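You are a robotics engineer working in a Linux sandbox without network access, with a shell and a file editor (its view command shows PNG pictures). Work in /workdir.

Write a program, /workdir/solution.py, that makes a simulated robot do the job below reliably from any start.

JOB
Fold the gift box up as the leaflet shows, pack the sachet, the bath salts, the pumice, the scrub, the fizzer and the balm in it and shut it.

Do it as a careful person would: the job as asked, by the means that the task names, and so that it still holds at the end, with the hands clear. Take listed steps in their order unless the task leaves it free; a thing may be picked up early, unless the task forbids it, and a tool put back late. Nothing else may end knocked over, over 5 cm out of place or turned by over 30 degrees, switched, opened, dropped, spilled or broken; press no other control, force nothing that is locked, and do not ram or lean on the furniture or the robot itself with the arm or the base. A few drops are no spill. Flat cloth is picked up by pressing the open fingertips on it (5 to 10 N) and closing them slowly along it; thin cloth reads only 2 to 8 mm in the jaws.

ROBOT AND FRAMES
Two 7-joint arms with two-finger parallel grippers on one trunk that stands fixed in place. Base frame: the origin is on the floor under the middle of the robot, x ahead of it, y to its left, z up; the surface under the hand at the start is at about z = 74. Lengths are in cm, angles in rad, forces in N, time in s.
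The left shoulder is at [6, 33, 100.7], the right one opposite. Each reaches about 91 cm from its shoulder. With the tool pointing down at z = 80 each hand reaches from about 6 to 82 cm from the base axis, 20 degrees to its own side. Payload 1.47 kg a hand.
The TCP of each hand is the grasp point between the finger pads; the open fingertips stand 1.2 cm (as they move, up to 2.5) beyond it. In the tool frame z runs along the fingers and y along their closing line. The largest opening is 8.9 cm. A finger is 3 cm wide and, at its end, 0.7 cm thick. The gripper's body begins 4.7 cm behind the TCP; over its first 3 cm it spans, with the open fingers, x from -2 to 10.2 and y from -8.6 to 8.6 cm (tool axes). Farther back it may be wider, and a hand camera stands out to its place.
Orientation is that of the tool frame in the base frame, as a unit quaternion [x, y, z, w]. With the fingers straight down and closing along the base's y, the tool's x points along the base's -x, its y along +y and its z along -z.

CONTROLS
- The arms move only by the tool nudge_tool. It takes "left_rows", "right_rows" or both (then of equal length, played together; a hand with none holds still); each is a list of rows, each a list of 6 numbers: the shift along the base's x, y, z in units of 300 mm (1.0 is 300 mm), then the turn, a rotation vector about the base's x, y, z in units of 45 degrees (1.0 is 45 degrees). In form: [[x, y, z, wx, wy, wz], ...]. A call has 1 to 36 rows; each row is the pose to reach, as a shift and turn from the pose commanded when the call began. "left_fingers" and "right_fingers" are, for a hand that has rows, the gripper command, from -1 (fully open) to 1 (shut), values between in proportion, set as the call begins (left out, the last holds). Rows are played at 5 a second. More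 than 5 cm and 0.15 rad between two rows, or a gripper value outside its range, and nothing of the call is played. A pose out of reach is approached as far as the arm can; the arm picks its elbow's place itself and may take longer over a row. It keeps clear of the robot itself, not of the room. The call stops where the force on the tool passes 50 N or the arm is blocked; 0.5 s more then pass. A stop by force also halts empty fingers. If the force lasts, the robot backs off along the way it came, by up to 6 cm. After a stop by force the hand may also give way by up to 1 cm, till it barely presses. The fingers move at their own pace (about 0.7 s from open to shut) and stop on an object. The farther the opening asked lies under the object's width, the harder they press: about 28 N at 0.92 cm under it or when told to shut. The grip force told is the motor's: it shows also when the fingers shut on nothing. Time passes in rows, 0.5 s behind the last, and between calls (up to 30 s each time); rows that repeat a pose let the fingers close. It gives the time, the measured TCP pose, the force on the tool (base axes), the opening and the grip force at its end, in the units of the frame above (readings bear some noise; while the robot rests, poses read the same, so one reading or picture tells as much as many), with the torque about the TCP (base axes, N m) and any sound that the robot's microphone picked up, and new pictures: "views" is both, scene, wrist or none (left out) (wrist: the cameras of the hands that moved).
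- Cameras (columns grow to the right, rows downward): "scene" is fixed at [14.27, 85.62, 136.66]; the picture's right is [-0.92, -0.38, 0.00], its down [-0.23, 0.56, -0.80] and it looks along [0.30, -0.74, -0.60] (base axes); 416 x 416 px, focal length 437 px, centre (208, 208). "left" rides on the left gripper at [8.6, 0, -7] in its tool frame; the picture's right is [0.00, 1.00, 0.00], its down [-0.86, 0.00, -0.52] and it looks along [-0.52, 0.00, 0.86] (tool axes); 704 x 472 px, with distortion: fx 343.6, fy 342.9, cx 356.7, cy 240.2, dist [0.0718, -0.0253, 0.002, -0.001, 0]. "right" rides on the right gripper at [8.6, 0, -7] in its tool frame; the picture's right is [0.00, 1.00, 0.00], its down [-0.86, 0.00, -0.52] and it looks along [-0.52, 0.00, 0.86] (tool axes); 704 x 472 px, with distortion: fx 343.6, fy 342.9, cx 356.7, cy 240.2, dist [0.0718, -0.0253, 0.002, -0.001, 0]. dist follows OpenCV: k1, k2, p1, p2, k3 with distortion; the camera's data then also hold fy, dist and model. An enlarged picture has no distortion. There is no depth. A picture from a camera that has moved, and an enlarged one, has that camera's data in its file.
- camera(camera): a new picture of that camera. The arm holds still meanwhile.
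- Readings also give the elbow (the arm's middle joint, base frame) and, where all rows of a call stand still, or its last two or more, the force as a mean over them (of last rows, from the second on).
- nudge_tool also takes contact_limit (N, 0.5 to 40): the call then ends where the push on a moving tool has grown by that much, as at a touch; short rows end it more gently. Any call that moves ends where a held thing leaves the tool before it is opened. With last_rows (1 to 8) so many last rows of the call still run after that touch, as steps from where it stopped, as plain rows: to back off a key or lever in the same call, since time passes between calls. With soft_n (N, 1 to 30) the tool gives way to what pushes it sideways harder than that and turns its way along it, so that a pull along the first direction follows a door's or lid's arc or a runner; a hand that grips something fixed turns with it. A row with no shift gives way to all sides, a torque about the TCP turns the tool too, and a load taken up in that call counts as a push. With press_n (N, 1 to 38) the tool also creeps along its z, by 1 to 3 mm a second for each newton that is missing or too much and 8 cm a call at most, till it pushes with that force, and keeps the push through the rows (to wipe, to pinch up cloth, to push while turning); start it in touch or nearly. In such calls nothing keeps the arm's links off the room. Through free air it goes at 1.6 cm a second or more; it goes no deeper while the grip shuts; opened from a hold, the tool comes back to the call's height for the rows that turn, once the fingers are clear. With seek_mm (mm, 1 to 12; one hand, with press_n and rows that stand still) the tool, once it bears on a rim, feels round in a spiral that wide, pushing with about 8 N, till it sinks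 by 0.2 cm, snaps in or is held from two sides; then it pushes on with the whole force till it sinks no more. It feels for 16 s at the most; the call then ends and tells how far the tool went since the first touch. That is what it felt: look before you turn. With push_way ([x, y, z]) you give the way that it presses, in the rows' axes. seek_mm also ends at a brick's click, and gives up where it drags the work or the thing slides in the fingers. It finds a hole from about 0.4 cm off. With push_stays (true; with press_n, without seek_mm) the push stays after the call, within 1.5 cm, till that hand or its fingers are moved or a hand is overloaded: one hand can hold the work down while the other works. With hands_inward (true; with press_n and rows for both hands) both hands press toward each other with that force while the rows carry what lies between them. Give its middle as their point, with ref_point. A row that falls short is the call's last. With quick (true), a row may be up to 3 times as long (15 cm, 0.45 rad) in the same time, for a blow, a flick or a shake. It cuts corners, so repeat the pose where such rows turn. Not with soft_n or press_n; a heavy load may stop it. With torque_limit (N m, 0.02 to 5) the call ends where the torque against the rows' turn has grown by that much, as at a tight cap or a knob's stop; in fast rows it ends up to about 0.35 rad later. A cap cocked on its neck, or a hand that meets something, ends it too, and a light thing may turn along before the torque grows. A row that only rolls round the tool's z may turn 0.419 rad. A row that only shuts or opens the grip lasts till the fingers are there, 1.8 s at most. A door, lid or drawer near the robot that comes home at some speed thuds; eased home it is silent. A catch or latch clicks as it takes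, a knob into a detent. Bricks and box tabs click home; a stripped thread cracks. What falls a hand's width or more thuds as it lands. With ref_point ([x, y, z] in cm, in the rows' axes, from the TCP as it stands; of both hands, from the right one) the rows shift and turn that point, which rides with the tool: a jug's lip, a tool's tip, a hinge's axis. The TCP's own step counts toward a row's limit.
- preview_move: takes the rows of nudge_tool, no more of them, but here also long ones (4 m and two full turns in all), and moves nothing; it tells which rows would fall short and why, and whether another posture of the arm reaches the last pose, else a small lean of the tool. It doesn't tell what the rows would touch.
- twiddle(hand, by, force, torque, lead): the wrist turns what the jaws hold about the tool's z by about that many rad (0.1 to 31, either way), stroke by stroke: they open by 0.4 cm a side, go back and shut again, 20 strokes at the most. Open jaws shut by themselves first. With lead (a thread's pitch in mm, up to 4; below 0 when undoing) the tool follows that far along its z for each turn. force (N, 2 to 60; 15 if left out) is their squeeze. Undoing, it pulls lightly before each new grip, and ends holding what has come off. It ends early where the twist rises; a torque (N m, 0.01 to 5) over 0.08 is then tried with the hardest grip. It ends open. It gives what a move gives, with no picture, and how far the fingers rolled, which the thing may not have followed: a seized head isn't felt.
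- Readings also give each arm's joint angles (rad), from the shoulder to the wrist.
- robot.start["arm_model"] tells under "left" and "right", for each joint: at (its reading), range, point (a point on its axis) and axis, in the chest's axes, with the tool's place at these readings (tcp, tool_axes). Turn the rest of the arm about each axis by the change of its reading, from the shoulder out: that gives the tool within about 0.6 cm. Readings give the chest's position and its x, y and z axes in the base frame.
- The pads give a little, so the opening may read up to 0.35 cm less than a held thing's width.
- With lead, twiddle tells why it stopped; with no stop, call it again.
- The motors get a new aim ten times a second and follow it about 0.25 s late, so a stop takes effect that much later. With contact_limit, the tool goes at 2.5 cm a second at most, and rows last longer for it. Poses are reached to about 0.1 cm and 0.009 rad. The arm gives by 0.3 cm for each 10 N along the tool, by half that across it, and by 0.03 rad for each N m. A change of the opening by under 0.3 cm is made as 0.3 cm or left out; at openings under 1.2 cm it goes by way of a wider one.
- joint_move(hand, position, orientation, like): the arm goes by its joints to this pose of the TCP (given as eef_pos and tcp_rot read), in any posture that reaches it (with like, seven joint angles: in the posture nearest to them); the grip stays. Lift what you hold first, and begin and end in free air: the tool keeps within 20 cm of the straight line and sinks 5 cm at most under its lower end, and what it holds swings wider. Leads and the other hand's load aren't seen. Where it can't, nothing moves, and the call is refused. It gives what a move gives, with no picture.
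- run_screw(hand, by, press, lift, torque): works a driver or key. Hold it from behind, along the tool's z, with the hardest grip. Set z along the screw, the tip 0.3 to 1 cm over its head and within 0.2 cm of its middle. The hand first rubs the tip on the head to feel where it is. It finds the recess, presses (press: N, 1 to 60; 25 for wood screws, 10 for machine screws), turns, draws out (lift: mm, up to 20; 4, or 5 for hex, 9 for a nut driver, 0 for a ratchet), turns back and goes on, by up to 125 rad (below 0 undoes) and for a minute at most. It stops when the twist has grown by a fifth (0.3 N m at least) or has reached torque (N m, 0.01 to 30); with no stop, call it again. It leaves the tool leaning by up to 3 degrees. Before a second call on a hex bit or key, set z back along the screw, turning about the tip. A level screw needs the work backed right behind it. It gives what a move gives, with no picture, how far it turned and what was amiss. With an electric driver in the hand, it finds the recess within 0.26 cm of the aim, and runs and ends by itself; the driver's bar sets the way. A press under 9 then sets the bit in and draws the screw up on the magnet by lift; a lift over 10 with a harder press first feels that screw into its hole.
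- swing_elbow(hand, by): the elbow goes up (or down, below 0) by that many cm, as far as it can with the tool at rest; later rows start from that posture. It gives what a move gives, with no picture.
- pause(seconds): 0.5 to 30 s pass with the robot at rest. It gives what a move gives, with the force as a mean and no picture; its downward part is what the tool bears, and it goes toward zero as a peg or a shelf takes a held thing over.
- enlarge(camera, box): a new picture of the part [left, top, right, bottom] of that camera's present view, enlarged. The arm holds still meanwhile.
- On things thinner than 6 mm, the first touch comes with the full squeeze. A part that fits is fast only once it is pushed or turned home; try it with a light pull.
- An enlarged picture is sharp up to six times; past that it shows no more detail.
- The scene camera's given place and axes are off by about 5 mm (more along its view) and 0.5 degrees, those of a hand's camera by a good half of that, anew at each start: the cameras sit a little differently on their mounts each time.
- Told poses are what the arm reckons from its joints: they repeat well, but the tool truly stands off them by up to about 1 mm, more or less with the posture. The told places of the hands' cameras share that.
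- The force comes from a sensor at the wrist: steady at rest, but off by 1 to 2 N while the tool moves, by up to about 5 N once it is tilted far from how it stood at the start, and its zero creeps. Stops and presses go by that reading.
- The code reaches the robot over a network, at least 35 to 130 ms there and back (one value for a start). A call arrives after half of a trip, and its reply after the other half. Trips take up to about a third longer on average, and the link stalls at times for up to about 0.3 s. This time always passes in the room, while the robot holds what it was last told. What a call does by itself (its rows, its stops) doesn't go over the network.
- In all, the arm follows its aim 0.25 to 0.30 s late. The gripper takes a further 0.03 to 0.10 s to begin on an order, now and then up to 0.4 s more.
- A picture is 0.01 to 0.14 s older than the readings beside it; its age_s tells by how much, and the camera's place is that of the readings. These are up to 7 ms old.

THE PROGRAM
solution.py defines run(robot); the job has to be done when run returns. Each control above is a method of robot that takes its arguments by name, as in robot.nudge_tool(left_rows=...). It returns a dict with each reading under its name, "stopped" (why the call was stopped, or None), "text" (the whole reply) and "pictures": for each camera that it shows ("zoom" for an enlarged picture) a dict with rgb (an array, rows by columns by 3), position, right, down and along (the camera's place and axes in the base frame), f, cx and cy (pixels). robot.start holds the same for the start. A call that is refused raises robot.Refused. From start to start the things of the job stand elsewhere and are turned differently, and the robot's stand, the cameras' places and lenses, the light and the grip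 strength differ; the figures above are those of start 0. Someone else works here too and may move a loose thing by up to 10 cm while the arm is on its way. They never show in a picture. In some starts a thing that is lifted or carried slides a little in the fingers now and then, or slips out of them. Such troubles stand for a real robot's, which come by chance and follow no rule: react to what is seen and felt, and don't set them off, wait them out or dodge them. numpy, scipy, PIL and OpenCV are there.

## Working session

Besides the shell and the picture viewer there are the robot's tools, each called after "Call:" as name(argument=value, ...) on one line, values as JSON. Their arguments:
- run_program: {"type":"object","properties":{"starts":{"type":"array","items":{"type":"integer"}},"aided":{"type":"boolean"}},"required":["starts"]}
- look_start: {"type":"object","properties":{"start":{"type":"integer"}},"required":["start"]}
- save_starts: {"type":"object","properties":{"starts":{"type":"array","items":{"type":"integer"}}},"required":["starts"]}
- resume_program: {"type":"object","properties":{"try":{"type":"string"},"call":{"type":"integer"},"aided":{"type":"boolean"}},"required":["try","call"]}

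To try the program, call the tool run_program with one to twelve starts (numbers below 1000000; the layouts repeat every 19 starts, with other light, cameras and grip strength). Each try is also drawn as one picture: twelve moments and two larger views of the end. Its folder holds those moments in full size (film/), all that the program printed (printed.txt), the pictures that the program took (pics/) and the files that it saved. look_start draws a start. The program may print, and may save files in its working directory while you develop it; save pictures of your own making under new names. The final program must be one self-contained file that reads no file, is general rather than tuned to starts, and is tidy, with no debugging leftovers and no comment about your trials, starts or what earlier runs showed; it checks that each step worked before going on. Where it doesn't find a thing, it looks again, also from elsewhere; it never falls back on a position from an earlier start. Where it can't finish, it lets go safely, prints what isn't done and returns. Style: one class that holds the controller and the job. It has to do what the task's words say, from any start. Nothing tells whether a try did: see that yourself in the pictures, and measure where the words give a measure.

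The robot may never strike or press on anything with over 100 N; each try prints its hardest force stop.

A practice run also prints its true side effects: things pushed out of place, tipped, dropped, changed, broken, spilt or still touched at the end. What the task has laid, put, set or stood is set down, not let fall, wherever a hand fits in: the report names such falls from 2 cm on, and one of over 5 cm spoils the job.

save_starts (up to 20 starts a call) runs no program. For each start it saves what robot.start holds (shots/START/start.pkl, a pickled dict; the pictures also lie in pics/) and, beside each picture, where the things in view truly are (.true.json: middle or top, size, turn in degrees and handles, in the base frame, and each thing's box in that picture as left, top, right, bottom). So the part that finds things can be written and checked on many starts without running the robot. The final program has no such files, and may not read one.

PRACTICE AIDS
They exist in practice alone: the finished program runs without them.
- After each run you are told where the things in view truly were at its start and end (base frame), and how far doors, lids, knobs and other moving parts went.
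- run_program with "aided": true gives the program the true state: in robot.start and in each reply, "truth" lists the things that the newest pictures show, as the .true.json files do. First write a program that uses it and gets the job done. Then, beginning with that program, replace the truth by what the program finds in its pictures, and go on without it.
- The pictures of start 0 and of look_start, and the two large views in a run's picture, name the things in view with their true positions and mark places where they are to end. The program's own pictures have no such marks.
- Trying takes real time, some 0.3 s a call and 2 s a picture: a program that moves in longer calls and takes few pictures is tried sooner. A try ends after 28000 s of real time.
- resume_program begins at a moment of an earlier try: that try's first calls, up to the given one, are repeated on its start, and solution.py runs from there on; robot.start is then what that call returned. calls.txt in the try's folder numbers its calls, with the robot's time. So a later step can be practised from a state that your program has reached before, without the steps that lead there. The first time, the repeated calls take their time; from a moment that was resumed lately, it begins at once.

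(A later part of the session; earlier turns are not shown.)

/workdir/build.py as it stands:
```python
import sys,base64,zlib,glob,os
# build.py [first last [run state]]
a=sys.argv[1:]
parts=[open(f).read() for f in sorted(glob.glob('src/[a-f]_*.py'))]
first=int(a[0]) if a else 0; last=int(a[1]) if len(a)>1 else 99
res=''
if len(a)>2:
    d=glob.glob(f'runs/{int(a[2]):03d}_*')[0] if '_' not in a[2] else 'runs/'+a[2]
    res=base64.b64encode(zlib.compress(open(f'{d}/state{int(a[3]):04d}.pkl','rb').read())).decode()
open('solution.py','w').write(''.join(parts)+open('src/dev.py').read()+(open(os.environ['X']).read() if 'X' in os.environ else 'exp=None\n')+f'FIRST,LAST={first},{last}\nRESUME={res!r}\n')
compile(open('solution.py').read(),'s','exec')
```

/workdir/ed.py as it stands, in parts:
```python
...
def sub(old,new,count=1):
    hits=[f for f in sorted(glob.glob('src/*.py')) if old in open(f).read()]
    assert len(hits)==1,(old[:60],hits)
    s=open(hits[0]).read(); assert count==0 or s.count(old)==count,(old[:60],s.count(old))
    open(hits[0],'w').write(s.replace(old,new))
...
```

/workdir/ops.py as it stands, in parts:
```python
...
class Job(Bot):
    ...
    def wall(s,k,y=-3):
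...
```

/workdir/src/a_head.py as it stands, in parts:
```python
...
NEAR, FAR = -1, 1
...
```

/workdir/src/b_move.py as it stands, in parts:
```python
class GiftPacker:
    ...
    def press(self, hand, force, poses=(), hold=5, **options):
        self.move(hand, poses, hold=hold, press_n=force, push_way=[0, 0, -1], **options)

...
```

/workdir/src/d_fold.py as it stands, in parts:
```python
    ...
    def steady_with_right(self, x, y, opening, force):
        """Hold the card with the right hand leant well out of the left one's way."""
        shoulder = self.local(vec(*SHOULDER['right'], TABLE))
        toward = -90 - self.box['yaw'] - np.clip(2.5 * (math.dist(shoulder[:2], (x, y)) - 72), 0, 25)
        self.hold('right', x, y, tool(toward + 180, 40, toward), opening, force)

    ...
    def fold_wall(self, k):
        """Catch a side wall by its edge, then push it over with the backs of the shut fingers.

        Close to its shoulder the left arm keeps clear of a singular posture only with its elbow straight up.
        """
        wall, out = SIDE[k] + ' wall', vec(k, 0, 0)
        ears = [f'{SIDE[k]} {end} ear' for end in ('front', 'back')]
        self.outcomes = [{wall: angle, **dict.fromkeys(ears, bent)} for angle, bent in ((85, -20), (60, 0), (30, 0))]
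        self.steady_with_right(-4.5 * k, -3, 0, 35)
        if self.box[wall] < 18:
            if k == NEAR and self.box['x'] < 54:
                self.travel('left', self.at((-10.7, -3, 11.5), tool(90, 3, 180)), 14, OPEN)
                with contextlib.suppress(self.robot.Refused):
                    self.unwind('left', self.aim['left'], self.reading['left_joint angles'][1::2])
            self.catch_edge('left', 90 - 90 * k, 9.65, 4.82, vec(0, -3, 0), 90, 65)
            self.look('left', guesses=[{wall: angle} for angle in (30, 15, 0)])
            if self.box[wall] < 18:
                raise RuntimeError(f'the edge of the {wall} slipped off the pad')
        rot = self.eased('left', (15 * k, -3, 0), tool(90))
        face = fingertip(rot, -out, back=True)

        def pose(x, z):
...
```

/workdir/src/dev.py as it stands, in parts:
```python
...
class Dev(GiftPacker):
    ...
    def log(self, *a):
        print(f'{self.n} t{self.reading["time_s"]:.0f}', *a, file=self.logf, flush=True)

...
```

```bash
cd /workdir && sed -n '/calibrated/,/== the far wall/p' runs/104_start436/log.txt | grep -v "move r\|lift_off\|let_go" | cut -c1-150
```

```text
63 t80 calibrated 42.16 22.19 5.2 e(-0.0 -0.0 0.2)
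63 t80 bias -0.02 -0.02
63 t80 [-0.08 -0.22  0.67 -0.01 -0.13 -0.04 -0.14 -0.13  0.26  0.15 -0.09 -0.02]
63 t80 spot [42. 20.]
63 t80 == laying the blank square
63 t80 == the near wall
69 t87 look4 r 120/127 42.15 22.11 5.1 e(-0.1 -0.1 0.1)
73 t94    . move l [-0.43 11.58 20.62] [ 0.   0.3 -0.2] 8.87 g0 [-0.4 -0.7  0.4  2.7  0.3  0.9 -0.3]
74 t97    . move l [-10.73  -3.02  11.48] [-0.6  0.3 -0.4] 8.87 g0 [-0.5 -1.   1.   2.7  0.9  1.2  1.5]
75 t98    . move l [-10.72  -3.01  11.49] [-0.2  0.7 -0.2] 8.87 g0 [-0.5 -1.   1.   2.7  0.9  1.2  1.5]
75 t98 UNWIND left
76 t100    . unwind l [-10.68  -2.95  11.43] [-0.3  0.8 -0.2] 8.87 g0 [ 0.3 -0.5  0.3  2.8  0.2  0.8  2.1]
77 t100    . move l [-10.73  -2.96  11.6 ] [-0.2  0.8  0.1] 8.87 g0 [ 0.3 -0.5  0.3  2.8  0.2  0.8  2.1]
78 t101    . move l [-10.7   -2.95  11.62] [-0.4  0.8  0.2] 8.87 g0 [ 0.3 -0.5  0.3  2.8  0.2  0.8  2.1]
79 t103    . move l [-10.7   -3.06   4.06] [-0.4  0.3  0.2] 8.87 g0 [ 0.2 -0.3  0.4  2.9  0.1  0.5  2.1]
80 t103 look5 l 49/61 42.37 22.39 5.4 e(-0.0 -0.0 0.4)
81 t105    . move l [-10.63  -3.07  -0.1 ] [-0.1  0.4  0.1] 8.87 g0 [ 0.2 -0.1  0.4  2.9  0.   0.3  2.2]
82 t106    . move l [-10.58  -3.    -0.86] [0.  0.4 0.8] 8.87 g0 [ 0.1 -0.1  0.4  2.9 -0.   0.3  2.2]
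83 t107    . move l [-10.54  -3.02  -0.97] [-0.5  1.7  4.4] 8.87 g0 [ 0.1 -0.1  0.4  2.9 -0.   0.3  2.2]
84 t109    . move l [-9.56 -2.98 -0.97] [-7.9 -0.7  3.1] 8.87 g1 [ 0.1 -0.   0.4  2.9 -0.1  0.3  2.2]
85 t112    . move l [-9.13 -2.84  0.27] [-10.   1.  -2.] 8.93 g1 [ 0.1 -0.1  0.4  2.8 -0.   0.3  2.2]
86 t117    . move l [-6.3  -2.99  3.06] [-0.1  0.5  0.1] 8.87 g0 [ 0.1 -0.1  0.3  2.8  0.   0.4  2.1]
87 t118    . move l [-11.64  -3.05   6.55] [0.1 0.5 0.3] 8.87 g0 [ 0.2 -0.4  0.4  2.9  0.2  0.6  2.1]
88 t118 look6 l 50/66 42.95 22.57 5.1 e(-0.0 -0.0 0.1)
89 t120    . move l [-12.37  -3.26  10.56] [-0.5  0.2  0.1] 8.87 g0 [ 0.3 -0.6  0.3  2.8  0.2  0.8  2.1]
91 t122    . move l [-12.36  -3.28  15.59] [-0.2  0.6  0.5] 8.87 g0 [ 0.2 -0.7  0.3  2.7  0.2  1.   2.1]
94 t126    . move l [-12.33  -3.25  15.55] [-0.3  0.4  0.5] 8.87 g0 [ 0.2 -0.7  0.3  2.7  0.2  1.   2.1]
95 t129    . move l [ 0.16 10.99 20.59] [-0.5  0.5 -0.1] 8.87 g0 [ 0.4 -0.6 -0.4  2.6 -0.3  0.9  0.2]
96 t131    . move l [ 0.12 10.93 20.72] [-0.4  0.3  0.3] 8.87 g0 [ 0.4 -0.6 -0.4  2.6 -0.3  0.9  0.2]
103 t137 look7 lr 378/379 42.53 22.34 4.4 e(0.0 0.0 0.4)
109 t145 look8 r 121/127 42.49 22.31 4.2 e(-0.0 0.0 0.2)
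113 t152    . move l [ 0.37 11.24 20.72] [0.  0.1 0.1] 8.87 g0 [ 0.4 -0.6 -0.4  2.6 -0.3  0.9  0.2]
114 t155    . move l [-10.72  -3.07  11.53] [0.1 0.4 0.2] 8.87 g0 [ 0.3 -0.5  0.3  2.8  0.2  0.8  2. ]
115 t156    . move l [-10.68  -3.07  11.49] [0.3 0.2 0.3] 8.87 g0 [ 0.3 -0.5  0.3  2.8  0.2  0.8  2. ]
115 t156 UNWIND left
116 t157    . unwind l [-10.73  -3.01  11.47] [-0.1  0.6  0.3] 8.87 g0 [ 0.5 -0.5  0.   2.8 -0.   0.8  2.2]
117 t158    . move l [-10.69  -3.01  11.51] [0.  0.5 0.6] 8.87 g0 [ 0.5 -0.5  0.   2.8 -0.   0.8  2.2]
118 t158    . move l [-10.66  -3.03  11.55] [-0.1  0.5  0.3] 8.87 g0 [ 0.5 -0.5  0.   2.8 -0.   0.8  2.2]
119 t160    . move l [-10.62  -2.94   4.04] [-0.6  0.5  0.3] 8.87 g0 [ 0.5 -0.3  0.1  2.9 -0.   0.5  2.2]
120 t160 look9 l 54/62 42.74 22.44 4.7 e(-0.1 -0.1 -0.3)
121 t162    . move l [-10.49  -3.01  -0.21] [-0.1  0.4  0.1] 8.87 g0 [ 0.4 -0.1  0.1  2.9 -0.1  0.3  2.2]
122 t163    . move l [-10.54  -2.98  -0.9 ] [-0.3  0.5  0.2] 8.87 g0 [ 0.4 -0.   0.1  2.9 -0.1  0.3  2.2]
123 t164    . move l [-10.57  -3.02  -1.  ] [-0.8  1.6  4.8] 8.93 g1 [ 0.4 -0.   0.1  2.9 -0.1  0.3  2.2]
124 t166    . move l [-9.57 -2.95 -0.99] [-9.9 -1.   5.1] 8.93 g1 [ 0.4 -0.   0.1  2.8 -0.1  0.3  2.2]
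125 t169    . move l [-9.06 -2.84  0.26] [-9.4  0.  -1.5] 8.93 g1 [ 0.4 -0.1  0.1  2.8 -0.1  0.3  2.2]
126 t174    . move l [-6.23 -3.02  2.95] [-0.4  0.3  0.6] 8.87 g0 [ 0.4 -0.1  0.1  2.8 -0.1  0.4  2.1]
127 t176    . move l [-11.56  -2.95   6.52] [ 0.   0.3 -0.1] 8.87 g0 [ 0.4 -0.4  0.1  2.9  0.   0.6  2.2]
128 t176 look10 l 50/67 43.43 22.80 4.1 e(0.0 0.1 0.1) nw5
129 t177    . move l [-12.45  -3.44  10.55] [-0.2  0.2 -0.1] 8.87 g0 [ 0.4 -0.5  0.1  2.8  0.   0.8  2.2]
131 t180    . move l [-12.46  -3.44  15.53] [-0.4  0.8 -0.1] 8.87 g0 [ 0.5 -0.6  0.1  2.7  0.   1.   2.2]
134 t184    . move l [-12.38  -3.43  15.5 ] [-0.3  0.8 -0.2] 8.87 g0 [ 0.5 -0.6  0.1  2.7  0.   1.   2.2]
135 t187    . move l [-0.15 11.05 20.63] [0.  0.4 0.2] 8.87 g0 [ 0.6 -0.7 -0.6  2.6 -0.5  0.9  0.4]
136 t188    . move l [-0.14 11.06 20.63] [0.1 0.4 0.1] 8.87 g0 [ 0.6 -0.7 -0.6  2.6 -0.5  0.9  0.4]
143 t195 look11 lr 378/398 43.01 22.48 3.5 e(0.0 -0.0 -0.5) nw3
149 t202 look12 r 120/128 43.05 22.45 3.5 e(0.1 -0.1 -0.5) nw3
153 t209    . move l [ 0.17 11.36 20.66] [-0.1  0.3  0.2] 8.87 g0 [ 0.6 -0.7 -0.6  2.6 -0.5  0.9  0.4]
154 t212    . move l [-10.71  -2.98  11.57] [0.  0.7 0.1] 8.87 g0 [ 0.5 -0.5  0.   2.8 -0.   0.8  2.1]
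155 t213    . move l [-10.7   -2.97  11.53] [0.4 0.1 0.2] 8.87 g0 [ 0.5 -0.5  0.   2.8 -0.   0.8  2.1]
155 t213 UNWIND left
156 t214    . unwind l [-10.69  -2.98  11.47] [-0.4  0.5  0.4] 8.87 g0 [ 0.5 -0.5  0.   2.8 -0.   0.8  2.1]
157 t214    . move l [-10.75  -3.01  11.6 ] [-0.2  0.3  0.5] 8.87 g0 [ 0.5 -0.5  0.   2.8 -0.   0.8  2.1]
158 t215    . move l [-10.71  -3.    11.62] [-0.4  0.1  0.4] 8.87 g0 [ 0.5 -0.5  0.   2.8 -0.   0.8  2.1]
159 t217    . move l [-10.72  -2.96   4.05] [0.  0.4 0.2] 8.87 g0 [ 0.4 -0.3  0.1  2.9 -0.   0.5  2.2]
160 t217 look13 l 49/61 43.24 22.74 3.7 e(-0.1 0.0 -0.3) nw3
161 t219    . move l [-10.55  -3.05  -0.18] [-0.   0.1  0.3] 8.87 g0 [ 0.4 -0.1  0.1  2.9 -0.1  0.3  2.2]
162 t220    . move l [-10.62  -3.03  -0.89] [0.5 0.4 0.7] 8.87 g0 [ 0.4 -0.   0.1  2.9 -0.1  0.3  2.2]
163 t221    . move l [-10.53  -3.04  -0.96] [-0.7  1.5  4.7] 8.87 g0 [ 0.4 -0.   0.1  2.9 -0.1  0.3  2.2]
164 t223    . move l [-9.63 -2.98 -1.03] [-9.6  0.7  6.1] 8.93 g0 [ 0.4 -0.   0.1  2.8 -0.1  0.3  2.2]
165 t226    . move l [-9.11 -2.81  0.25] [-8.5  0.9 -1.3] 8.87 g1 [ 0.4 -0.1  0.1  2.8 -0.1  0.3  2.1]
166 t231    . move l [-6.51 -2.95  2.93] [-4.9  0.   2.4] 8.87 g1 [ 0.4 -0.1  0.1  2.8 -0.   0.4  2.1]
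167 t232    . move l [-11.62  -3.     6.53] [0.4 0.2 0.2] 8.87 g0 [ 0.4 -0.4  0.1  2.9  0.   0.6  2.1]
168 t232 look14 l 48/53 43.88 22.87 3.3 e(-0.0 -0.0 0.3) nw33
170 t235    . move l [-12.23  -3.19   7.55] [-0.3  0.2  0.2] 8.87 g0 [ 0.4 -0.4  0.1  2.9  0.   0.7  2.1]
171 t236    . move l [-15.93  -2.98   7.56] [-0.2  0.2  0.3] 0.0 g20 [ 0.5 -0.5  0.1  2.9  0.1  0.7  2.1]
172 t237    . move l [-15.97  -3.01   5.95] [-0.5  0.1  0.6] 0.0 g20 [ 0.5 -0.5  0.1  2.9  0.1  0.7  2.1]
173 t244    . move l [-6.85 -2.98  2.15] [-10.1   3.   14.7] 0.0 g20 [ 0.3 -0.   0.1  2.7  0.   0.5  2. ]
174 t253    . fold_wall l [-6.7  -2.98  1.89] [-5.3  2.   7.9] 0.0 g20 [ 0.3 -0.   0.1  2.7 -0.   0.5  2. ]
174 t253    . fold_wall r [ 4.45 -3.08  1.24] [ 2.9  0.6 25. ] 0.0 g22 [-1.6 -1.   2.2  1.7  1.9  1.1 -1.9] -6.0
175 t256    . move l [-12.63  -2.95   8.98] [-0.4  0.4  0.3] 0.0 g20 [ 0.4 -0.4  0.1  2.8  0.   0.8  2.1]
176 t257    . fold_wall r [ 3.65 -3.38  3.26] [ 0.5 -0.1  0.3] 0.0 g22 [-1.6 -1.   2.1  1.8  1.8  1.1 -1.9] -7.0
178 t260    . move l [-12.56  -2.95  11.6 ] [0.  0.5 0.6] 0.0 g20 [ 0.4 -0.5  0.1  2.8  0.   0.9  2.1]
179 t264    . move l [-0.26 10.98 20.7 ] [-0.1 -0.1  0.8] 0.0 g20 [ 0.5 -0.7 -0.5  2.6 -0.4  0.9  0.3]
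180 t264    . move l [-0.25 10.98 20.71] [-0.   0.1  0.9] 0.0 g20 [ 0.5 -0.7 -0.5  2.6 -0.4  0.9  0.3]
187 t271 look15 lr 396/401 43.43 22.71 2.8 e(0.0 0.0 -0.2) nw83 nfe-31 nbe-31
187 t271 spot [42. 20.]
187 t271 == the far wall
```

```bash
cd /workdir && sed -n '/== the near wall/,/look6/p' runs/104_start436/log.txt | grep " r " | cut -c1-150; cat > t13.py <<'E'
import glob,re,numpy as np
# for each near/far wall catch: forces and box shift
for f in sorted(glob.glob('runs/09*_start*/log.txt')+glob.glob('runs/10*_start*/log.txt')+glob.glob('runs/08[5-9]*_start*/log.txt')):
    L=open(f).read().split('\n'); sec=None
    for i,l in enumerate(L):
        if '==' in l: sec=l.split('== ')[1]
        if sec in('the near wall',) and ' look' in l and ' l ' in l:
            # previous look and moves
            prev=[x for x in L[max(0,i-14):i] if '. move l' in x]
            pl=[x for x in L[max(0,i-14):i] if ' look' in x and ' l ' in x]
            if not pl or len(prev)<6: continue
            g=lambda x:[np.array(v.split(),float) for v in re.findall(r'\[([^\]]*)\]',x)]
            a,b,c=g(prev[-4]),g(prev[-3]),g(prev[-2])
            x0=float(pl[-1].split()[5]); x1=float(l.split()[5])
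            print(f[5:17],f'x{x0:.0f} dx{x1-x0:.2f}','touch',a[0][0],a[1][[0,2]],'lift',b[0][[0,2]],b[1][[0,2]],'top',c[0][[0,2]],c[1][[0,2]],' '.join(l.split(')')[1:]))
E
python3 t13.py
```

```text
64 t81    . move r [  4.11 -18.74  18.66] [-0.1 -0.1 -0.1] 8.87 g0 [-1.4 -0.9  1.6  1.7  1.1  1.5  0.1] -9.0
65 t83    . move r [  4.44 -13.49  16.42] [ 0.6 -0.5 -0.1] 0.0 g23 [-1.3 -0.9  1.7  1.9  1.2  1.2 -0.5] -10.0
66 t84    . move r [ 4.61 -8.2  14.28] [ 0.2 -0.4 -0.1] 0.0 g23 [-1.3 -0.8  1.8  1.9  1.5  1.1 -1.1] -10.0
67 t86    . move r [ 4.55 -2.97 12.17] [0.3 0.1 0. ] 0.0 g23 [-1.5 -0.9  2.   1.8  1.7  1.1 -1.7] -9.0
68 t87    . move r [ 4.56 -2.96  9.95] [ 0.3 -0.4  0.3] 0.0 g22 [-1.5 -0.9  2.   1.8  1.7  1.1 -1.8] -9.0
69 t87 look4 r 120/127 42.15 22.11 5.1 e(-0.1 -0.1 0.1)
70 t89    . move r [ 4.5  -3.01  1.59] [ 0.2 -0.3  0.3] 0.0 g22 [-1.6 -1.   2.1  1.8  1.9  1.1 -1.9] -6.0
71 t90    . move r [ 4.6  -2.92  1.24] [-1.6 -1.7  5.9] 0.0 g22 [-1.6 -1.   2.1  1.8  1.9  1.1 -1.9] -6.0
72 t92    . move r [ 4.77 -2.85  1.23] [-9.1 -6.6 28.6] 0.0 g22 [-1.6 -1.   2.1  1.8  1.9  1.1 -1.9] -6.0
086_start228 x36 dx0.74 touch -9.55 [-11.3   6. ] lift [-8.99  0.23] [-10.3  -1.4] top [-6.21  2.93] [-0.2 -0.2]  nw7/3
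086_start228 x37 dx0.73 touch -9.52 [-8.7  4.3] lift [-8.95  0.31] [-8.7 -1.5] top [-6.36  2.93] [-5.2  2.4]  nw33
086_start230 x51 dx0.75 touch -9.68 [-8.9  5.3] lift [-9.2   0.23] [-8.7 -2.2] top [-6.8   3.19] [-11.2  11.6]  nw26/31
086_start232 x50 dx0.53 touch -9.7 [-9.7  6.4] lift [-9.2   0.18] [-9.2 -1.6] top [-6.84  3.15] [-10.6  11.4]  nw30
086_start234 x52 dx0.62 touch -9.29 [-1.  -0.6] lift [-8.43 -0.01] [-0.  -0.3] top [-6.24  2.45] [0.1 0.1] 
086_start234 x52 dx0.67 touch -9.59 [-9.   5.1] lift [-9.11 -0.24] [-9.  -2.6] top [-6.56  2.5 ] [-4.8  2.1]  nw33
086_start236 x64 dx0.50 touch -9.76 [-10.3   5.8] lift [-9.3  0.1] [-8.7 -2.3] top [-6.84  3.2 ] [-8.9  9.2]  nw31
086_start242 x38 dx0.93 touch -9.55 [-8.6  3.1] lift [-9.01  0.19] [-10.4  -1.9] top [-6.7   3.07] [-12.6  13.8]  nw26/30
087_start248 x65 dx0.40 touch -9.67 [-9.3  6.3] lift [-9.35 -0.04] [-9.7 -1.8] top [-7.37  2.79] [-20.3   8.9]  nw26
087_start254 x42 dx0.69 touch -9.53 [-8.8  3. ] lift [-8.44  1.01] [ 0.4 -0.6] top [-6.24  3.44] [ 0.4 -0.3] 
087_start254 x42 dx0.13 touch -8.42 [-3.5  9.1] lift [-7.33  0.57] [ 0.6 -0.8] top [-5.1   2.97] [ 0.4 -0.6] 
087_start254 x42 dx0.06 touch -8.29 [-1.6  5.8] lift [-7.19  0.64] [ 0.2 -1. ] top [-5.05  3.08] [ 0.1 -1.2] 
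087_start254 x42 dx0.81 touch -9.29 [-9.4  2.9] lift [-8.22  1.12] [ 0.4 -0.9] top [-6.    3.58] [ 0. -1.] 
087_start254 x42 dx0.72 touch -9.65 [-11.8  16. ] lift [-9.06  0.2 ] [-8.2 -2.8] top [-6.35  2.92] [-0.4 -0.7] 
087_start255 x65 dx0.41 touch -9.77 [-10.8   5.8] lift [-9.41 -0.03] [-9.8 -2.2] top [-6.84  3.22] [-10.8  10.1]  nw31
087_start257 x46 dx0.77 touch -9.69 [-10.2   5.2] lift [-9.15  0.23] [-9.6 -1.8] top [-6.81  3.14] [-10.9  11.7]  nw27/31
087_start258 x36 dx0.76 touch -9.56 [-10.6   6. ] lift [-9.05  0.19] [-11.1  -1.7] top [-6.71  3.12] [-12.  13.]  nw31
087_start263 x55 dx0.59 touch -9.62 [-10.3   5. ] lift [-9.14  0.18] [-10.4  -1.9] top [-6.72  3.21] [-11.4  12.2]  nw31
090_start254 x42 dx0.63 touch -9.47 [-12.5   9.6] lift [-9.03  0.53] [-9.5 -1.8] top [-6.23  3.27] [ 0.5 -0.3]  nw5/3
090_start254 x42 dx0.74 touch -9.36 [-9.9  3.3] lift [-8.83  0.73] [-7.5 -2. ] top [-6.3   3.29] [-3.  -1.5]  nw35
091_start254 x42 dx0.79 touch -9.6 [-11.9   4.8] lift [-9.6  -1.01] [-11.6   4.7] top [-9.07 -0.57] [-10.9  -1.7] 
093_start256 x51 dx0.44 touch -9.75 [-10.4   6. ] lift [-9.32  0.25] [-9.8 -1.7] top [-6.41  3.06] [0.3 0.3]  nw7/3
093_start256 x51 dx0.45 touch -9.72 [-9.5  5.7] lift [-9.33  0.1 ] [-9.3 -0.9] top [-6.69  2.9 ] [-5.1  3.1]  nw35
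093_start259 x44 dx0.55 touch -9.7 [-9.6  5.4] lift [-9.2   0.27] [-8.5 -2.2] top [-6.9   3.16] [-9.9  9.6]  nw30
093_start260 x54 dx0.84 touch -9.69 [-11.3   5.7] lift [-9.1   0.25] [-10.6  -1.7] top [-6.7   3.25] [-10.2  10.7]  nw26/31
093_start262 x51 dx0.54 touch -9.76 [-8.5  5.2] lift [-9.31  0.08] [-9.8 -1.5] top [-6.99  3.17] [-10.3  10.5]  nw30
093_start264 x43 dx0.55 touch -9.71 [-8.7  4.8] lift [-9.25  0.19] [-9.4 -2.4] top [-6.9   3.11] [-10.5   9.9]  nw30
093_start265 x42 dx0.81 touch -9.62 [-8.9  4.9] lift [-9.13  0.27] [-9.  -2.4] top [-6.81  3.17] [-9.8  9.1]  nw26/31
093_start273 x42 dx0.57 touch -9.63 [-8.2  4.4] lift [-9.18  0.24] [-8.9 -1.2] top [-6.39  2.97] [0.3 0.7] 
093_start273 x42 dx0.53 touch -9.66 [-8.9  5. ] lift [-9.24  0.17] [-9.  -1.6] top [-6.36  2.94] [0.4 0.6]  nw7/4
093_start273 x43 dx0.55 touch -9.64 [-9.1  5.4] lift [-9.14  0.24] [-8.  -1.6] top [-6.59  2.91] [-4.2  2.6]  nw33
096_start410 x36 dx0.72 touch -9.55 [-10.2   4.6] lift [-9.08  0.19] [-11.7  -1.7] top [-6.65  3.16] [-11.1  12.1]  nw32
096_start413 x35 dx0.73 touch -9.63 [-10.7   4.5] lift [-9.08  0.23] [-10.3  -1.9] top [-6.82  3.15] [-11.5  11.6]  nw29
096_start415 x55 dx0.51 touch -9.67 [-9.8  5.4] lift [-9.25  0.12] [-10.8  -2.2] top [-6.77  3.22] [-11.3  12. ]  nw31
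104_start436 x42 dx0.58 touch -9.56 [-7.9  3.1] lift [-9.13  0.27] [-10.  -2.] top [-6.3   3.06] [-0.1  0.1] 
104_start436 x43 dx0.69 touch -9.57 [-9.9  5.1] lift [-9.06  0.26] [-9.4 -1.5] top [-6.23  2.95] [-0.4  0.6]  nw5
104_start436 x43 dx0.64 touch -9.63 [-9.6  6.1] lift [-9.11  0.25] [-8.5 -1.3] top [-6.51  2.93] [-4.9  2.4]  nw33
```

```bash
cd /workdir && sed "s/'the near wall'/'the far wall'/" t13.py > t14.py && python3 t14.py; for f in runs/08[6-9]*_start*/log.txt runs/09*_start*/log.txt; do sed -n '/== the near wall/,/UNWIND\|look.* l /p' $f | grep "move r" | tail -1 | cut -c1-70; done | head -30
```

```text
086_start228 x37 dx-0.02 touch 9.98 [9.6 3.5] lift [9.72 0.33] [16.3 -0. ] top [7.58 3.01] [9.6 8.6]  nw82 nfe-35 nbe-35 fw29
086_start230 x51 dx-0.06 touch 9.97 [9.3 3. ] lift [9.66 0.45] [17.   0.8] top [7.45 3.12] [8.9 7.9]  nw85 nfe-33 nbe-33 fw31
086_start232 x50 dx-0.02 touch 9.99 [11.3  3.8] lift [9.71 0.38] [18.9  1. ] top [7.54 3.1 ] [10.2  9.7]  nw84 nfe-24 nbe-23 fw30
086_start234 x52 dx-0.11 touch 9.98 [9.9 3.4] lift [9.61 0.37] [17.   0.7] top [7.47 3.07] [9.4 7.6]  nw86 nfe-34 nbe-34 fw30
086_start236 x57 dx-0.17 touch 9.9 [10.5  2.6] lift [9.56 0.39] [17.   0.2] top [7.34 3.1 ] [8.6 7.3]  nw84 nfe-30 nbe-29 fw30
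086_start242 x39 dx-0.02 touch 9.88 [8.8 2.8] lift [9.58 0.49] [16.1  1.2] top [7.33 3.15] [8.7 8.1]  nw83 nfe-36 nbe-38 fw31
087_start248 x59 dx-0.01 touch 10.05 [13.6  2.2] lift [9.82 0.22] [16.5  0.5] top [7.6  3.04] [8.9 7.8]  nw89 nfe-26 nbe-20/-25 fw30
087_start255 x59 dx-0.03 touch 9.95 [12.   2.3] lift [9.7  0.29] [16.7  0.4] top [7.44 3.05] [8.7 7.4]  nw87 nfe-20 nbe-20 fw31
087_start257 x46 dx-0.06 touch 9.93 [10.3  3.3] lift [9.67 0.29] [17.5  0.8] top [7.55 3.05] [10.1  9.2]  nw82 nfe-34 nbe-35 fw29
087_start258 x37 dx-0.02 touch 9.94 [8.9 3.8] lift [9.63 0.43] [16.1  0.4] top [7.47 3.08] [8.7 7.6]  nw85 nfe-35 nbe-36 fw30
087_start263 x49 dx-0.01 touch 9.98 [12.3  3. ] lift [9.79 0.21] [16.5 -0.3] top [7.54 3.05] [9.8 9. ]  nw86 nfe-31 nbe-29 fw30
090_start254 x43 dx-0.07 touch 9.91 [9.7 2.9] lift [9.61 0.42] [16.1 -0.6] top [7.42 3.09] [8.9 7.5]  nw83 nfe-35 nbe-35 fw29
093_start256 x52 dx-0.07 touch 9.9 [9.1 2.7] lift [9.58 0.51] [17.1  1. ] top [7.32 3.16] [8.7 7.6]  nw86 nfe-32 nbe-33 fw31
093_start259 x44 dx-0.03 touch 9.97 [9.9 3. ] lift [9.7  0.41] [17.2  0.7] top [7.52 3.05] [10.   8.6]  nw82 nfe-29 nbe-29 fw30
093_start260 x48 dx-0.04 touch 9.93 [11.5  3.4] lift [9.7  0.37] [17.9  0.6] top [7.5  3.09] [10.2  9.4]  nw81 nfe-36 nbe-37 fw30
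093_start262 x51 dx-0.08 touch 9.87 [8.3 3.5] lift [9.52 0.56] [17.9  1.6] top [7.34 3.13] [9.  7.7]  nw83 nfe-32 nbe-32 fw31
093_start264 x44 dx-0.04 touch 9.96 [8.7 3.5] lift [9.59 0.55] [17.8  1.4] top [7.4  3.13] [9.  7.8]  nw84 nfe-31 nbe-32 fw31
093_start265 x43 dx-0.03 touch 9.93 [10.6  2.5] lift [9.69 0.37] [15.8 -0. ] top [7.48 3.05] [9.4 8.1]  nw84 nfe-35 nbe-35 fw30
093_start273 x43 dx-0.07 touch 9.96 [9.3 3.5] lift [9.62 0.56] [17.1  1.6] top [7.45 3.12] [9.8 9.1]  nw85 nfe-31 nbe-32 fw30
096_start410 x37 dx0.01 touch 9.95 [10.   3.4] lift [9.63 0.5 ] [17.  1.] top [7.4  3.16] [9.6 8.6]  nw85 nfe-32 nbe-32 fw31
096_start413 x35 dx-0.01 touch 9.91 [9.  3.7] lift [9.64 0.42] [16.9  0.4] top [7.41 3.13] [9.5 8.8]  nw85 nfe-36 nbe-38 fw31
096_start415 x48 dx-0.53 touch 10.02 [12.8  2.2] lift [9.75 0.36] [17.2  0.1] top [7.57 3.13] [9.5 7.9]  nw84 nfe-31 nbe-30 fw5/30
104_start436 x44 dx-0.03 touch 9.94 [10.9  2.4] lift [9.72 0.28] [15.5  0.2] top [7.54 3.07] [9.4 8.1]  nw83 nfe-31 nbe-30 fw30
83 t102    . move r [ 4.66 -2.88  1.21] [-9.8 -7.2 30.6] 0.0 g22 [-1.4
53 t69    . move r [ 4.78 -2.93  1.18] [-11.1  -5.2  29.2] 0.0 g16 [-1
84 t114    . move r [ 4.71 -2.91  1.22] [-10.1  -5.4  29.2] 0.0 g14 [-
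84 t112    . move r [ 4.76 -2.87  1.17] [-8.8 -6.5 28.6] 0.0 g22 [-1.8
80 t107    . move r [ 4.71 -2.8   1.09] [-8.  -4.9 26.5] 0.0 g15 [-2.1
83 t104    . move r [ 4.69 -2.87  1.16] [-8.4 -6.8 30.3] 0.0 g21 [-1.4
115 t157    . move r [ 4.82 -2.76  1.23] [-8.7 -5.9 25.6] 0.0 g22 [-2.
84 t114    . move r [ 4.73 -2.85  1.13] [-8.6 -8.  30.3] 0.0 g22 [-1.5
80 t107    . move r [ 4.77 -2.81  1.41] [-8.8 -7.4 26.5] 0.0 g22 [-2.1
163 t208    . move r [ 4.79 -2.93  1.19] [-10.2  -6.   29.2] 0.0 g14 [
84 t106    . move r [ 4.72 -2.94  1.15] [-9.1 -6.6 29.5] 0.0 g22 [-1.3
83 t116    . move r [ 4.73 -2.87  1.64] [-8.9 -6.4 27.5] 0.0 g21 [-1.9
84 t114    . move r [ 4.75 -2.92  1.13] [-8.7 -7.9 30.3] 0.0 g22 [-1.5
84 t114    . move r [ 4.76 -2.91  1.13] [-8.2 -7.7 29.9] 0.0 g22 [-1.5
119 t159    . move r [ 4.76 -2.88  1.2 ] [-9.6 -6.8 28.6] 0.0 g22 [-1.
104 t141    . move r [ 4.69 -2.87  1.21] [-10.4  -6.   29.5] 0.0 g16 [
103 t145    . move r [ 4.77 -2.89  1.22] [-8.7 -7.5 28.1] 0.0 g23 [-1.
104 t140    . move r [ 4.65 -2.91  1.22] [-11.6  -5.2  29.2] 0.0 g22 [
104 t136    . move r [ 4.66 -2.85  1.23] [-10.5  -6.6  29.8] 0.0 g22 [
72 t94    . move r [ 4.77 -2.89  1.23] [-10.7  -6.   29.6] 0.0 g22 [-1
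106 t145    . move r [ 4.66 -2.92  1.2 ] [-10.9  -7.4  29.4] 0.0 g22 [
252 t305    . move r [ 4.64 -2.95  1.25] [ -8.7 -10.3  30.1] 0.0 g21 [
109 t141    . move r [ 4.7  -2.87  1.2 ] [-11.3  -8.   30.8] 0.0 g22 [
106 t152    . move r [ 4.79 -2.77  1.22] [-9.4 -7.3 27.6] 0.0 g18 [-1.
```

```bash
cd /workdir && python3 - <<'E'
from ed import *
sub('''        Close to its shoulder the left arm keeps clear of a singular posture only with its elbow straight up.
''','''        The right arm's press also shoves the card away from the robot, so it is drawn back to brace the near wall.
        Close to its shoulder the left arm keeps clear of a singular posture only with its elbow straight up.
''')
sub('''        self.steady_with_right(-4.5 * k, -3, 0, 35)
        if self.box[wall] < 18:
''','''        self.steady_with_right(-4.5 * k, -3, 0, 35)
        if k == NEAR:
            place, rot = self.aim['right']
            self.press('right', 35, [(place - (0.8, 0, 0), rot)], push_stays=True)
        if self.box[wall] < 18:
''')
E
python3 build.py 1 2 104_start436 63
```

```text
(no output)
```

Call:
resume_program(try="104_start436", call=63, aided=true)

```text
start 436: the program ran to its end; ended at 230 s after 85 calls; force stops 0; side effects: none; picture: runs/105_start436/film.png
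truly, at the start (base frame, cm): gift box middle [42.1, 22.1, 74.1], turned 5.0 degrees; sachet middle [61.7, -12.1, 75.6], turned -85.0 degrees; gift box inside top [42.1, 22.3, 74.3], turned 5.0 degrees; bath salts middle [44.2, -20.8, 75.7], turned -94.0 degrees; pumice middle [52.9, -12.0, 75.5], turned -89.0 degrees; scrub middle [44.1, -12.2, 75.6], turned -97.0 degrees; fizzer middle [61.8, -20.8, 75.6], turned -89.0 degrees; balm middle [53.0, -20.8, 75.4], turned -79.0 degrees; gift box front wall middle [43.1, 11.6, 74.1], turned to -0.0 degrees (shut 90.0, open 0.0); gift box right side middle [54.1, 23.2, 74.1], turned to 0.0 degrees (shut 90.0, open 0.0); gift box wall top middle [43.3, 8.9, 74.1], turned to -0.0 degrees (shut 90.0, open 0.0); gift box right front ear middle [55.1, 12.5, 74.1], turned to -0.0 degrees (shut 90.0, open 0.0); gift box back wall middle [41.1, 32.7, 74.1], turned to -0.0 degrees (shut 90.0, open 0.0); gift box inner wall middle [43.6, 6.2, 74.1], turned to 0.0 degrees (shut 90.0, open 0.0); gift box left side middle [30.1, 21.0, 74.1], turned to 0.0 degrees (shut 90.0, open 0.0); gift box right back ear middle [53.1, 33.7, 74.1], turned to 0.0 degrees (shut 90.0, open 0.0)
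truly, at the end (base frame, cm): gift box middle [41.9, 22.5, 74.2], turned 4.0 degrees; sachet middle [61.7, -12.1, 75.6], turned -85.0 degrees; gift box inside top [41.9, 22.6, 74.3], turned 4.0 degrees; bath salts middle [44.2, -20.8, 75.7], turned -94.0 degrees; pumice middle [52.9, -12.0, 75.5], turned -89.0 degrees; scrub middle [44.1, -12.2, 75.6], turned -97.0 degrees; fizzer middle [61.8, -20.8, 75.6], turned -89.0 degrees; gift box right front ear middle [53.4, 12.6, 76.4], turned to -12.6 degrees (shut 90.0, open 0.0); gift box inner wall middle [43.1, 6.5, 74.2], turned to -0.0 degrees (shut 90.0, open 0.0); gift box wall top middle [42.9, 9.2, 74.2], turned to 0.1 degrees (shut 90.0, open 0.0); gift box back wall middle [41.2, 33.0, 74.2], turned to -0.0 degrees (shut 90.0, open 0.0); gift box left back ear middle [30.0, 31.8, 76.4], turned to -29.8 degrees (shut 90.0, open 0.0); gift box front wall middle [42.7, 11.9, 74.2], turned to 0.0 degrees (shut 90.0, open 0.0); gift box right back ear middle [51.8, 33.7, 76.4], turned to -12.7 degrees (shut 90.0, open 0.0); gift box lid middle [40.4, 43.0, 74.1], turned to 0.0 degrees (shut 90.0, open 0.0); gift box left side middle [32.1, 21.7, 76.6], turned to 85.2 degrees (shut 90.0, open 0.0)
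truly, parts that move: gift box front wall turns from 90 (shut) to 0 (open) degrees: -0 at the start, -0 to -0 on the way, 0 at the end; gift box right side turns from 90 (shut) to 0 (open) degrees: 0 at the start, 0 to 146.6 on the way, 79.5 at the end; gift box wall top turns from 90 (shut) to 0 (open) degrees: -0 at the start, -0 to 0.1 on the way, 0.1 at the end; gift box right front ear turns from 90 (shut) to 0 (open) degrees: -0 at the start, -27.9 to -0 on the way, -12.6 at the end; gift box back wall turns from 90 (shut) to 0 (open) degrees: -0 at the start, -0 to -0 on the way, -0 at the end; gift box inner wall turns from 90 (shut) to 0 (open) degrees: 0 at the start, 0 to 0 on the way, -0 at the end; gift box left side turns from 90 (shut) to 0 (open) degrees: 0 at the start, 0 to 154 on the way, 85.2 at the end; gift box right back ear turns from 90 (shut) to 0 (open) degrees: 0 at the start, -27.9 to 0 on the way, -12.7 at the end
done 148 229.6
```

```bash
cd /workdir && sed -n '/== the near wall/,/== the far wall/p' runs/105_start436/log.txt | cut -c1-110 | sed -n '6,45p'
```

```text
68 t86    . move r [ 4.49 -2.99 10.01] [ 0.3 -0.3  0.6] 0.0 g23 [-1.5 -0.9  2.   1.8  1.7  1.1 -1.8] -8.0
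69 t86 look0 r 120/127 42.11 22.15 5.1 e(-0.1 -0.0 0.1)
70 t88    . move r [ 4.54 -3.03  1.64] [ 0.2 -0.3  0.2] 0.0 g23 [-1.6 -1.   2.1  1.8  1.9  1.1 -1.9] -6.0
71 t90    . move r [ 4.61 -2.93  1.27] [-1.7 -1.7  6. ] 0.0 g22 [-1.6 -1.   2.1  1.8  1.9  1.1 -1.9] -6.0
72 t92    . move r [ 4.78 -2.84  1.23] [-8.7 -6.6 28.8] 0.0 g22 [-1.6 -1.   2.1  1.8  1.9  1.1 -1.9] -6.0
73 t93    . move r [ 4.74 -2.84  1.24] [ 1.5 -3.8 33.3] 0.0 g23 [-1.6 -1.   2.1  1.8  1.9  1.1 -1.9] -6.0
74 t94    . move l [-0.5  11.51 20.65] [-0.   0.4  0.2] 8.87 g0 [-0.4 -0.7  0.4  2.7  0.3  0.9 -0.3]
75 t97    . move l [-10.76  -3.08  11.53] [-0.4  0.3  0.3] 8.87 g0 [-0.5 -1.   1.   2.7  0.9  1.2  1.5]
76 t98    . move l [-10.71  -3.07  11.48] [-0.4  0.1  0. ] 8.87 g0 [-0.5 -1.   1.   2.7  0.9  1.2  1.5]
76 t98 UNWIND left
77 t100    . unwind l [-10.78  -2.99  11.51] [0.1 0.6 0.2] 8.87 g0 [ 0.3 -0.5  0.3  2.8  0.2  0.8  2.1]
78 t102    . move l [-10.64  -2.95  11.57] [-0.3  0.9 -0.1] 8.87 g0 [ 0.3 -0.5  0.3  2.8  0.2  0.8  2.1]
79 t102    . move l [-10.59  -3.02  11.58] [-0.2  0.5 -0.4] 8.87 g0 [ 0.3 -0.5  0.3  2.8  0.2  0.8  2.1]
80 t104    . move l [-10.61  -3.05   4.02] [-0.1  0.3  0. ] 8.87 g0 [ 0.2 -0.3  0.4  2.9  0.1  0.5  2.1]
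81 t104 look1 l 55/62 42.33 22.35 5.5 e(-0.1 0.0 0.5)
82 t106    . move l [-10.49  -3.03  -0.19] [0.2 0.3 0.3] 8.87 g0 [ 0.1 -0.1  0.4  2.9  0.   0.3  2.2]
83 t107    . move l [-10.49  -2.96  -0.94] [0.2 0.6 0. ] 8.87 g0 [ 0.1 -0.1  0.4  2.9 -0.   0.3  2.2]
84 t108    . move l [-10.45  -3.01  -1.02] [-1.3  2.1  5.6] 8.93 g1 [ 0.1 -0.   0.4  2.9 -0.   0.3  2.2]
85 t110    . move l [-9.85 -2.99 -1.06] [-15.1  -2.7   4.6] 8.93 g1 [ 0.1 -0.   0.4  2.9 -0.   0.3  2.2]
86 t113    . move l [-9.52 -2.82  0.26] [-14.3  -0.8  -0.6] 8.93 g1 [ 0.1 -0.1  0.4  2.8  0.   0.4  2.2]
87 t118    . move l [-6.85 -2.89  3.31] [-10.1   4.8  12.8] 8.93 g1 [ 0.1 -0.1  0.3  2.8  0.1  0.5  2.1]
88 t120    . move l [-11.71  -3.04   6.6 ] [-0.4  0.2 -0.2] 8.87 g0 [ 0.2 -0.4  0.4  2.9  0.2  0.6  2.1]
89 t120 look2 l 47/51 42.50 22.57 4.8 e(-0.0 0.1 -0.2) nw33
90 t121    . move r [ 4.47 -3.16  1.24] [ 6.4 -0.5 27.3] 0.0 g22 [-1.6 -1.   2.1  1.8  1.9  1.  -1.9] -6.0
91 t122    . move l [-11.84  -3.37   7.65] [0.1 0.5 0.4] 8.87 g0 [ 0.2 -0.5  0.4  2.9  0.2  0.7  2.1]
92 t123    . move l [-15.97  -2.96   7.61] [-0.4  0.4  0.3] 0.0 g20 [ 0.3 -0.6  0.4  2.9  0.3  0.8  2.1]
93 t124    . move l [-16.02  -2.93   6.01] [ 0.   0.6 -0.2] 0.0 g19 [ 0.3 -0.5  0.4  3.   0.3  0.7  2.1]
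94 t131    . move l [-6.81 -2.95  2.15] [-9.3  3.7 14.9] 0.0 g20 [ 0.1 -0.1  0.4  2.7  0.1  0.5  2.1]
95 t140    . fold_wall l [-6.67 -2.95  1.89] [-4.9  1.6  8.2] 0.0 g20 [ 0.1 -0.1  0.4  2.7  0.   0.5  2.1]
95 t140    . fold_wall r [ 4.44 -3.16  1.24] [ 6.9 -0.2 25.6] 0.0 g23 [-1.6 -1.   2.1  1.8  1.9  1.  -1.9] -6.
96 t143    . move l [-12.57  -2.95   9.07] [-0.3  0.7  0.1] 0.0 g20 [ 0.2 -0.5  0.3  2.8  0.2  0.8  2. ]
97 t144    . fold_wall r [ 3.32 -3.28  3.11] [ 0.3 -0.4  0.4] 0.0 g24 [-1.5 -1.   2.1  1.8  1.8  1.1 -1.9] -7.
98 t146    . move r [ 3.32 -3.25  9.21] [ 0.4 -0.5  0.4] 0.0 g22 [-1.5 -0.9  2.   1.8  1.7  1.1 -1.8] -8.0
99 t146    . move l [-12.63  -2.96  11.55] [-0.3  0.8 -0.1] 0.0 g20 [ 0.2 -0.6  0.3  2.8  0.2  0.9  2. ]
100 t150    . move l [-0.02 11.06 20.68] [-0.1  0.4 -0.4] 0.0 g20 [ 0.4 -0.7 -0.3  2.7 -0.3  0.9  0.2]
101 t151    . move l [-0.01 11.06 20.69] [-0.1  0.5 -0.4] 0.0 g20 [ 0.4 -0.7 -0.3  2.7 -0.3  0.9  0.2]
102 t152    . move r [ 3.33 -3.22 12.18] [0.7 0.2 0.4] 0.0 g23 [-1.4 -0.9  2.   1.8  1.7  1.1 -1.7] -9.0
103 t154    . move r [ 4.08 -8.55 14.26] [ 0.4 -0.2 -0.1] 0.0 g22 [-1.3 -0.8  1.8  1.9  1.5  1.1 -1.1] -10.0
104 t155    . move r [  4.56 -13.87  16.46] [ 0.1  0.1 -0.1] 0.0 g23 [-1.3 -0.9  1.7  1.9  1.2  1.2 -0.5] -10.
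105 t157    . move r [  4.88 -19.22  18.72] [ 0.2  0.3 -0.2] 0.0 g22 [-1.4 -0.9  1.6  1.7  1.1  1.5  0.1] -9.0
```

```bash
cd /workdir && python3 - <<'E'
from ed import *
sub("[(place - (0.8, 0, 0), rot)]","[(place - (1.2, 0.3, 0), rot)]")
E
python3 build.py 0 2
```

```text
(no output)
```

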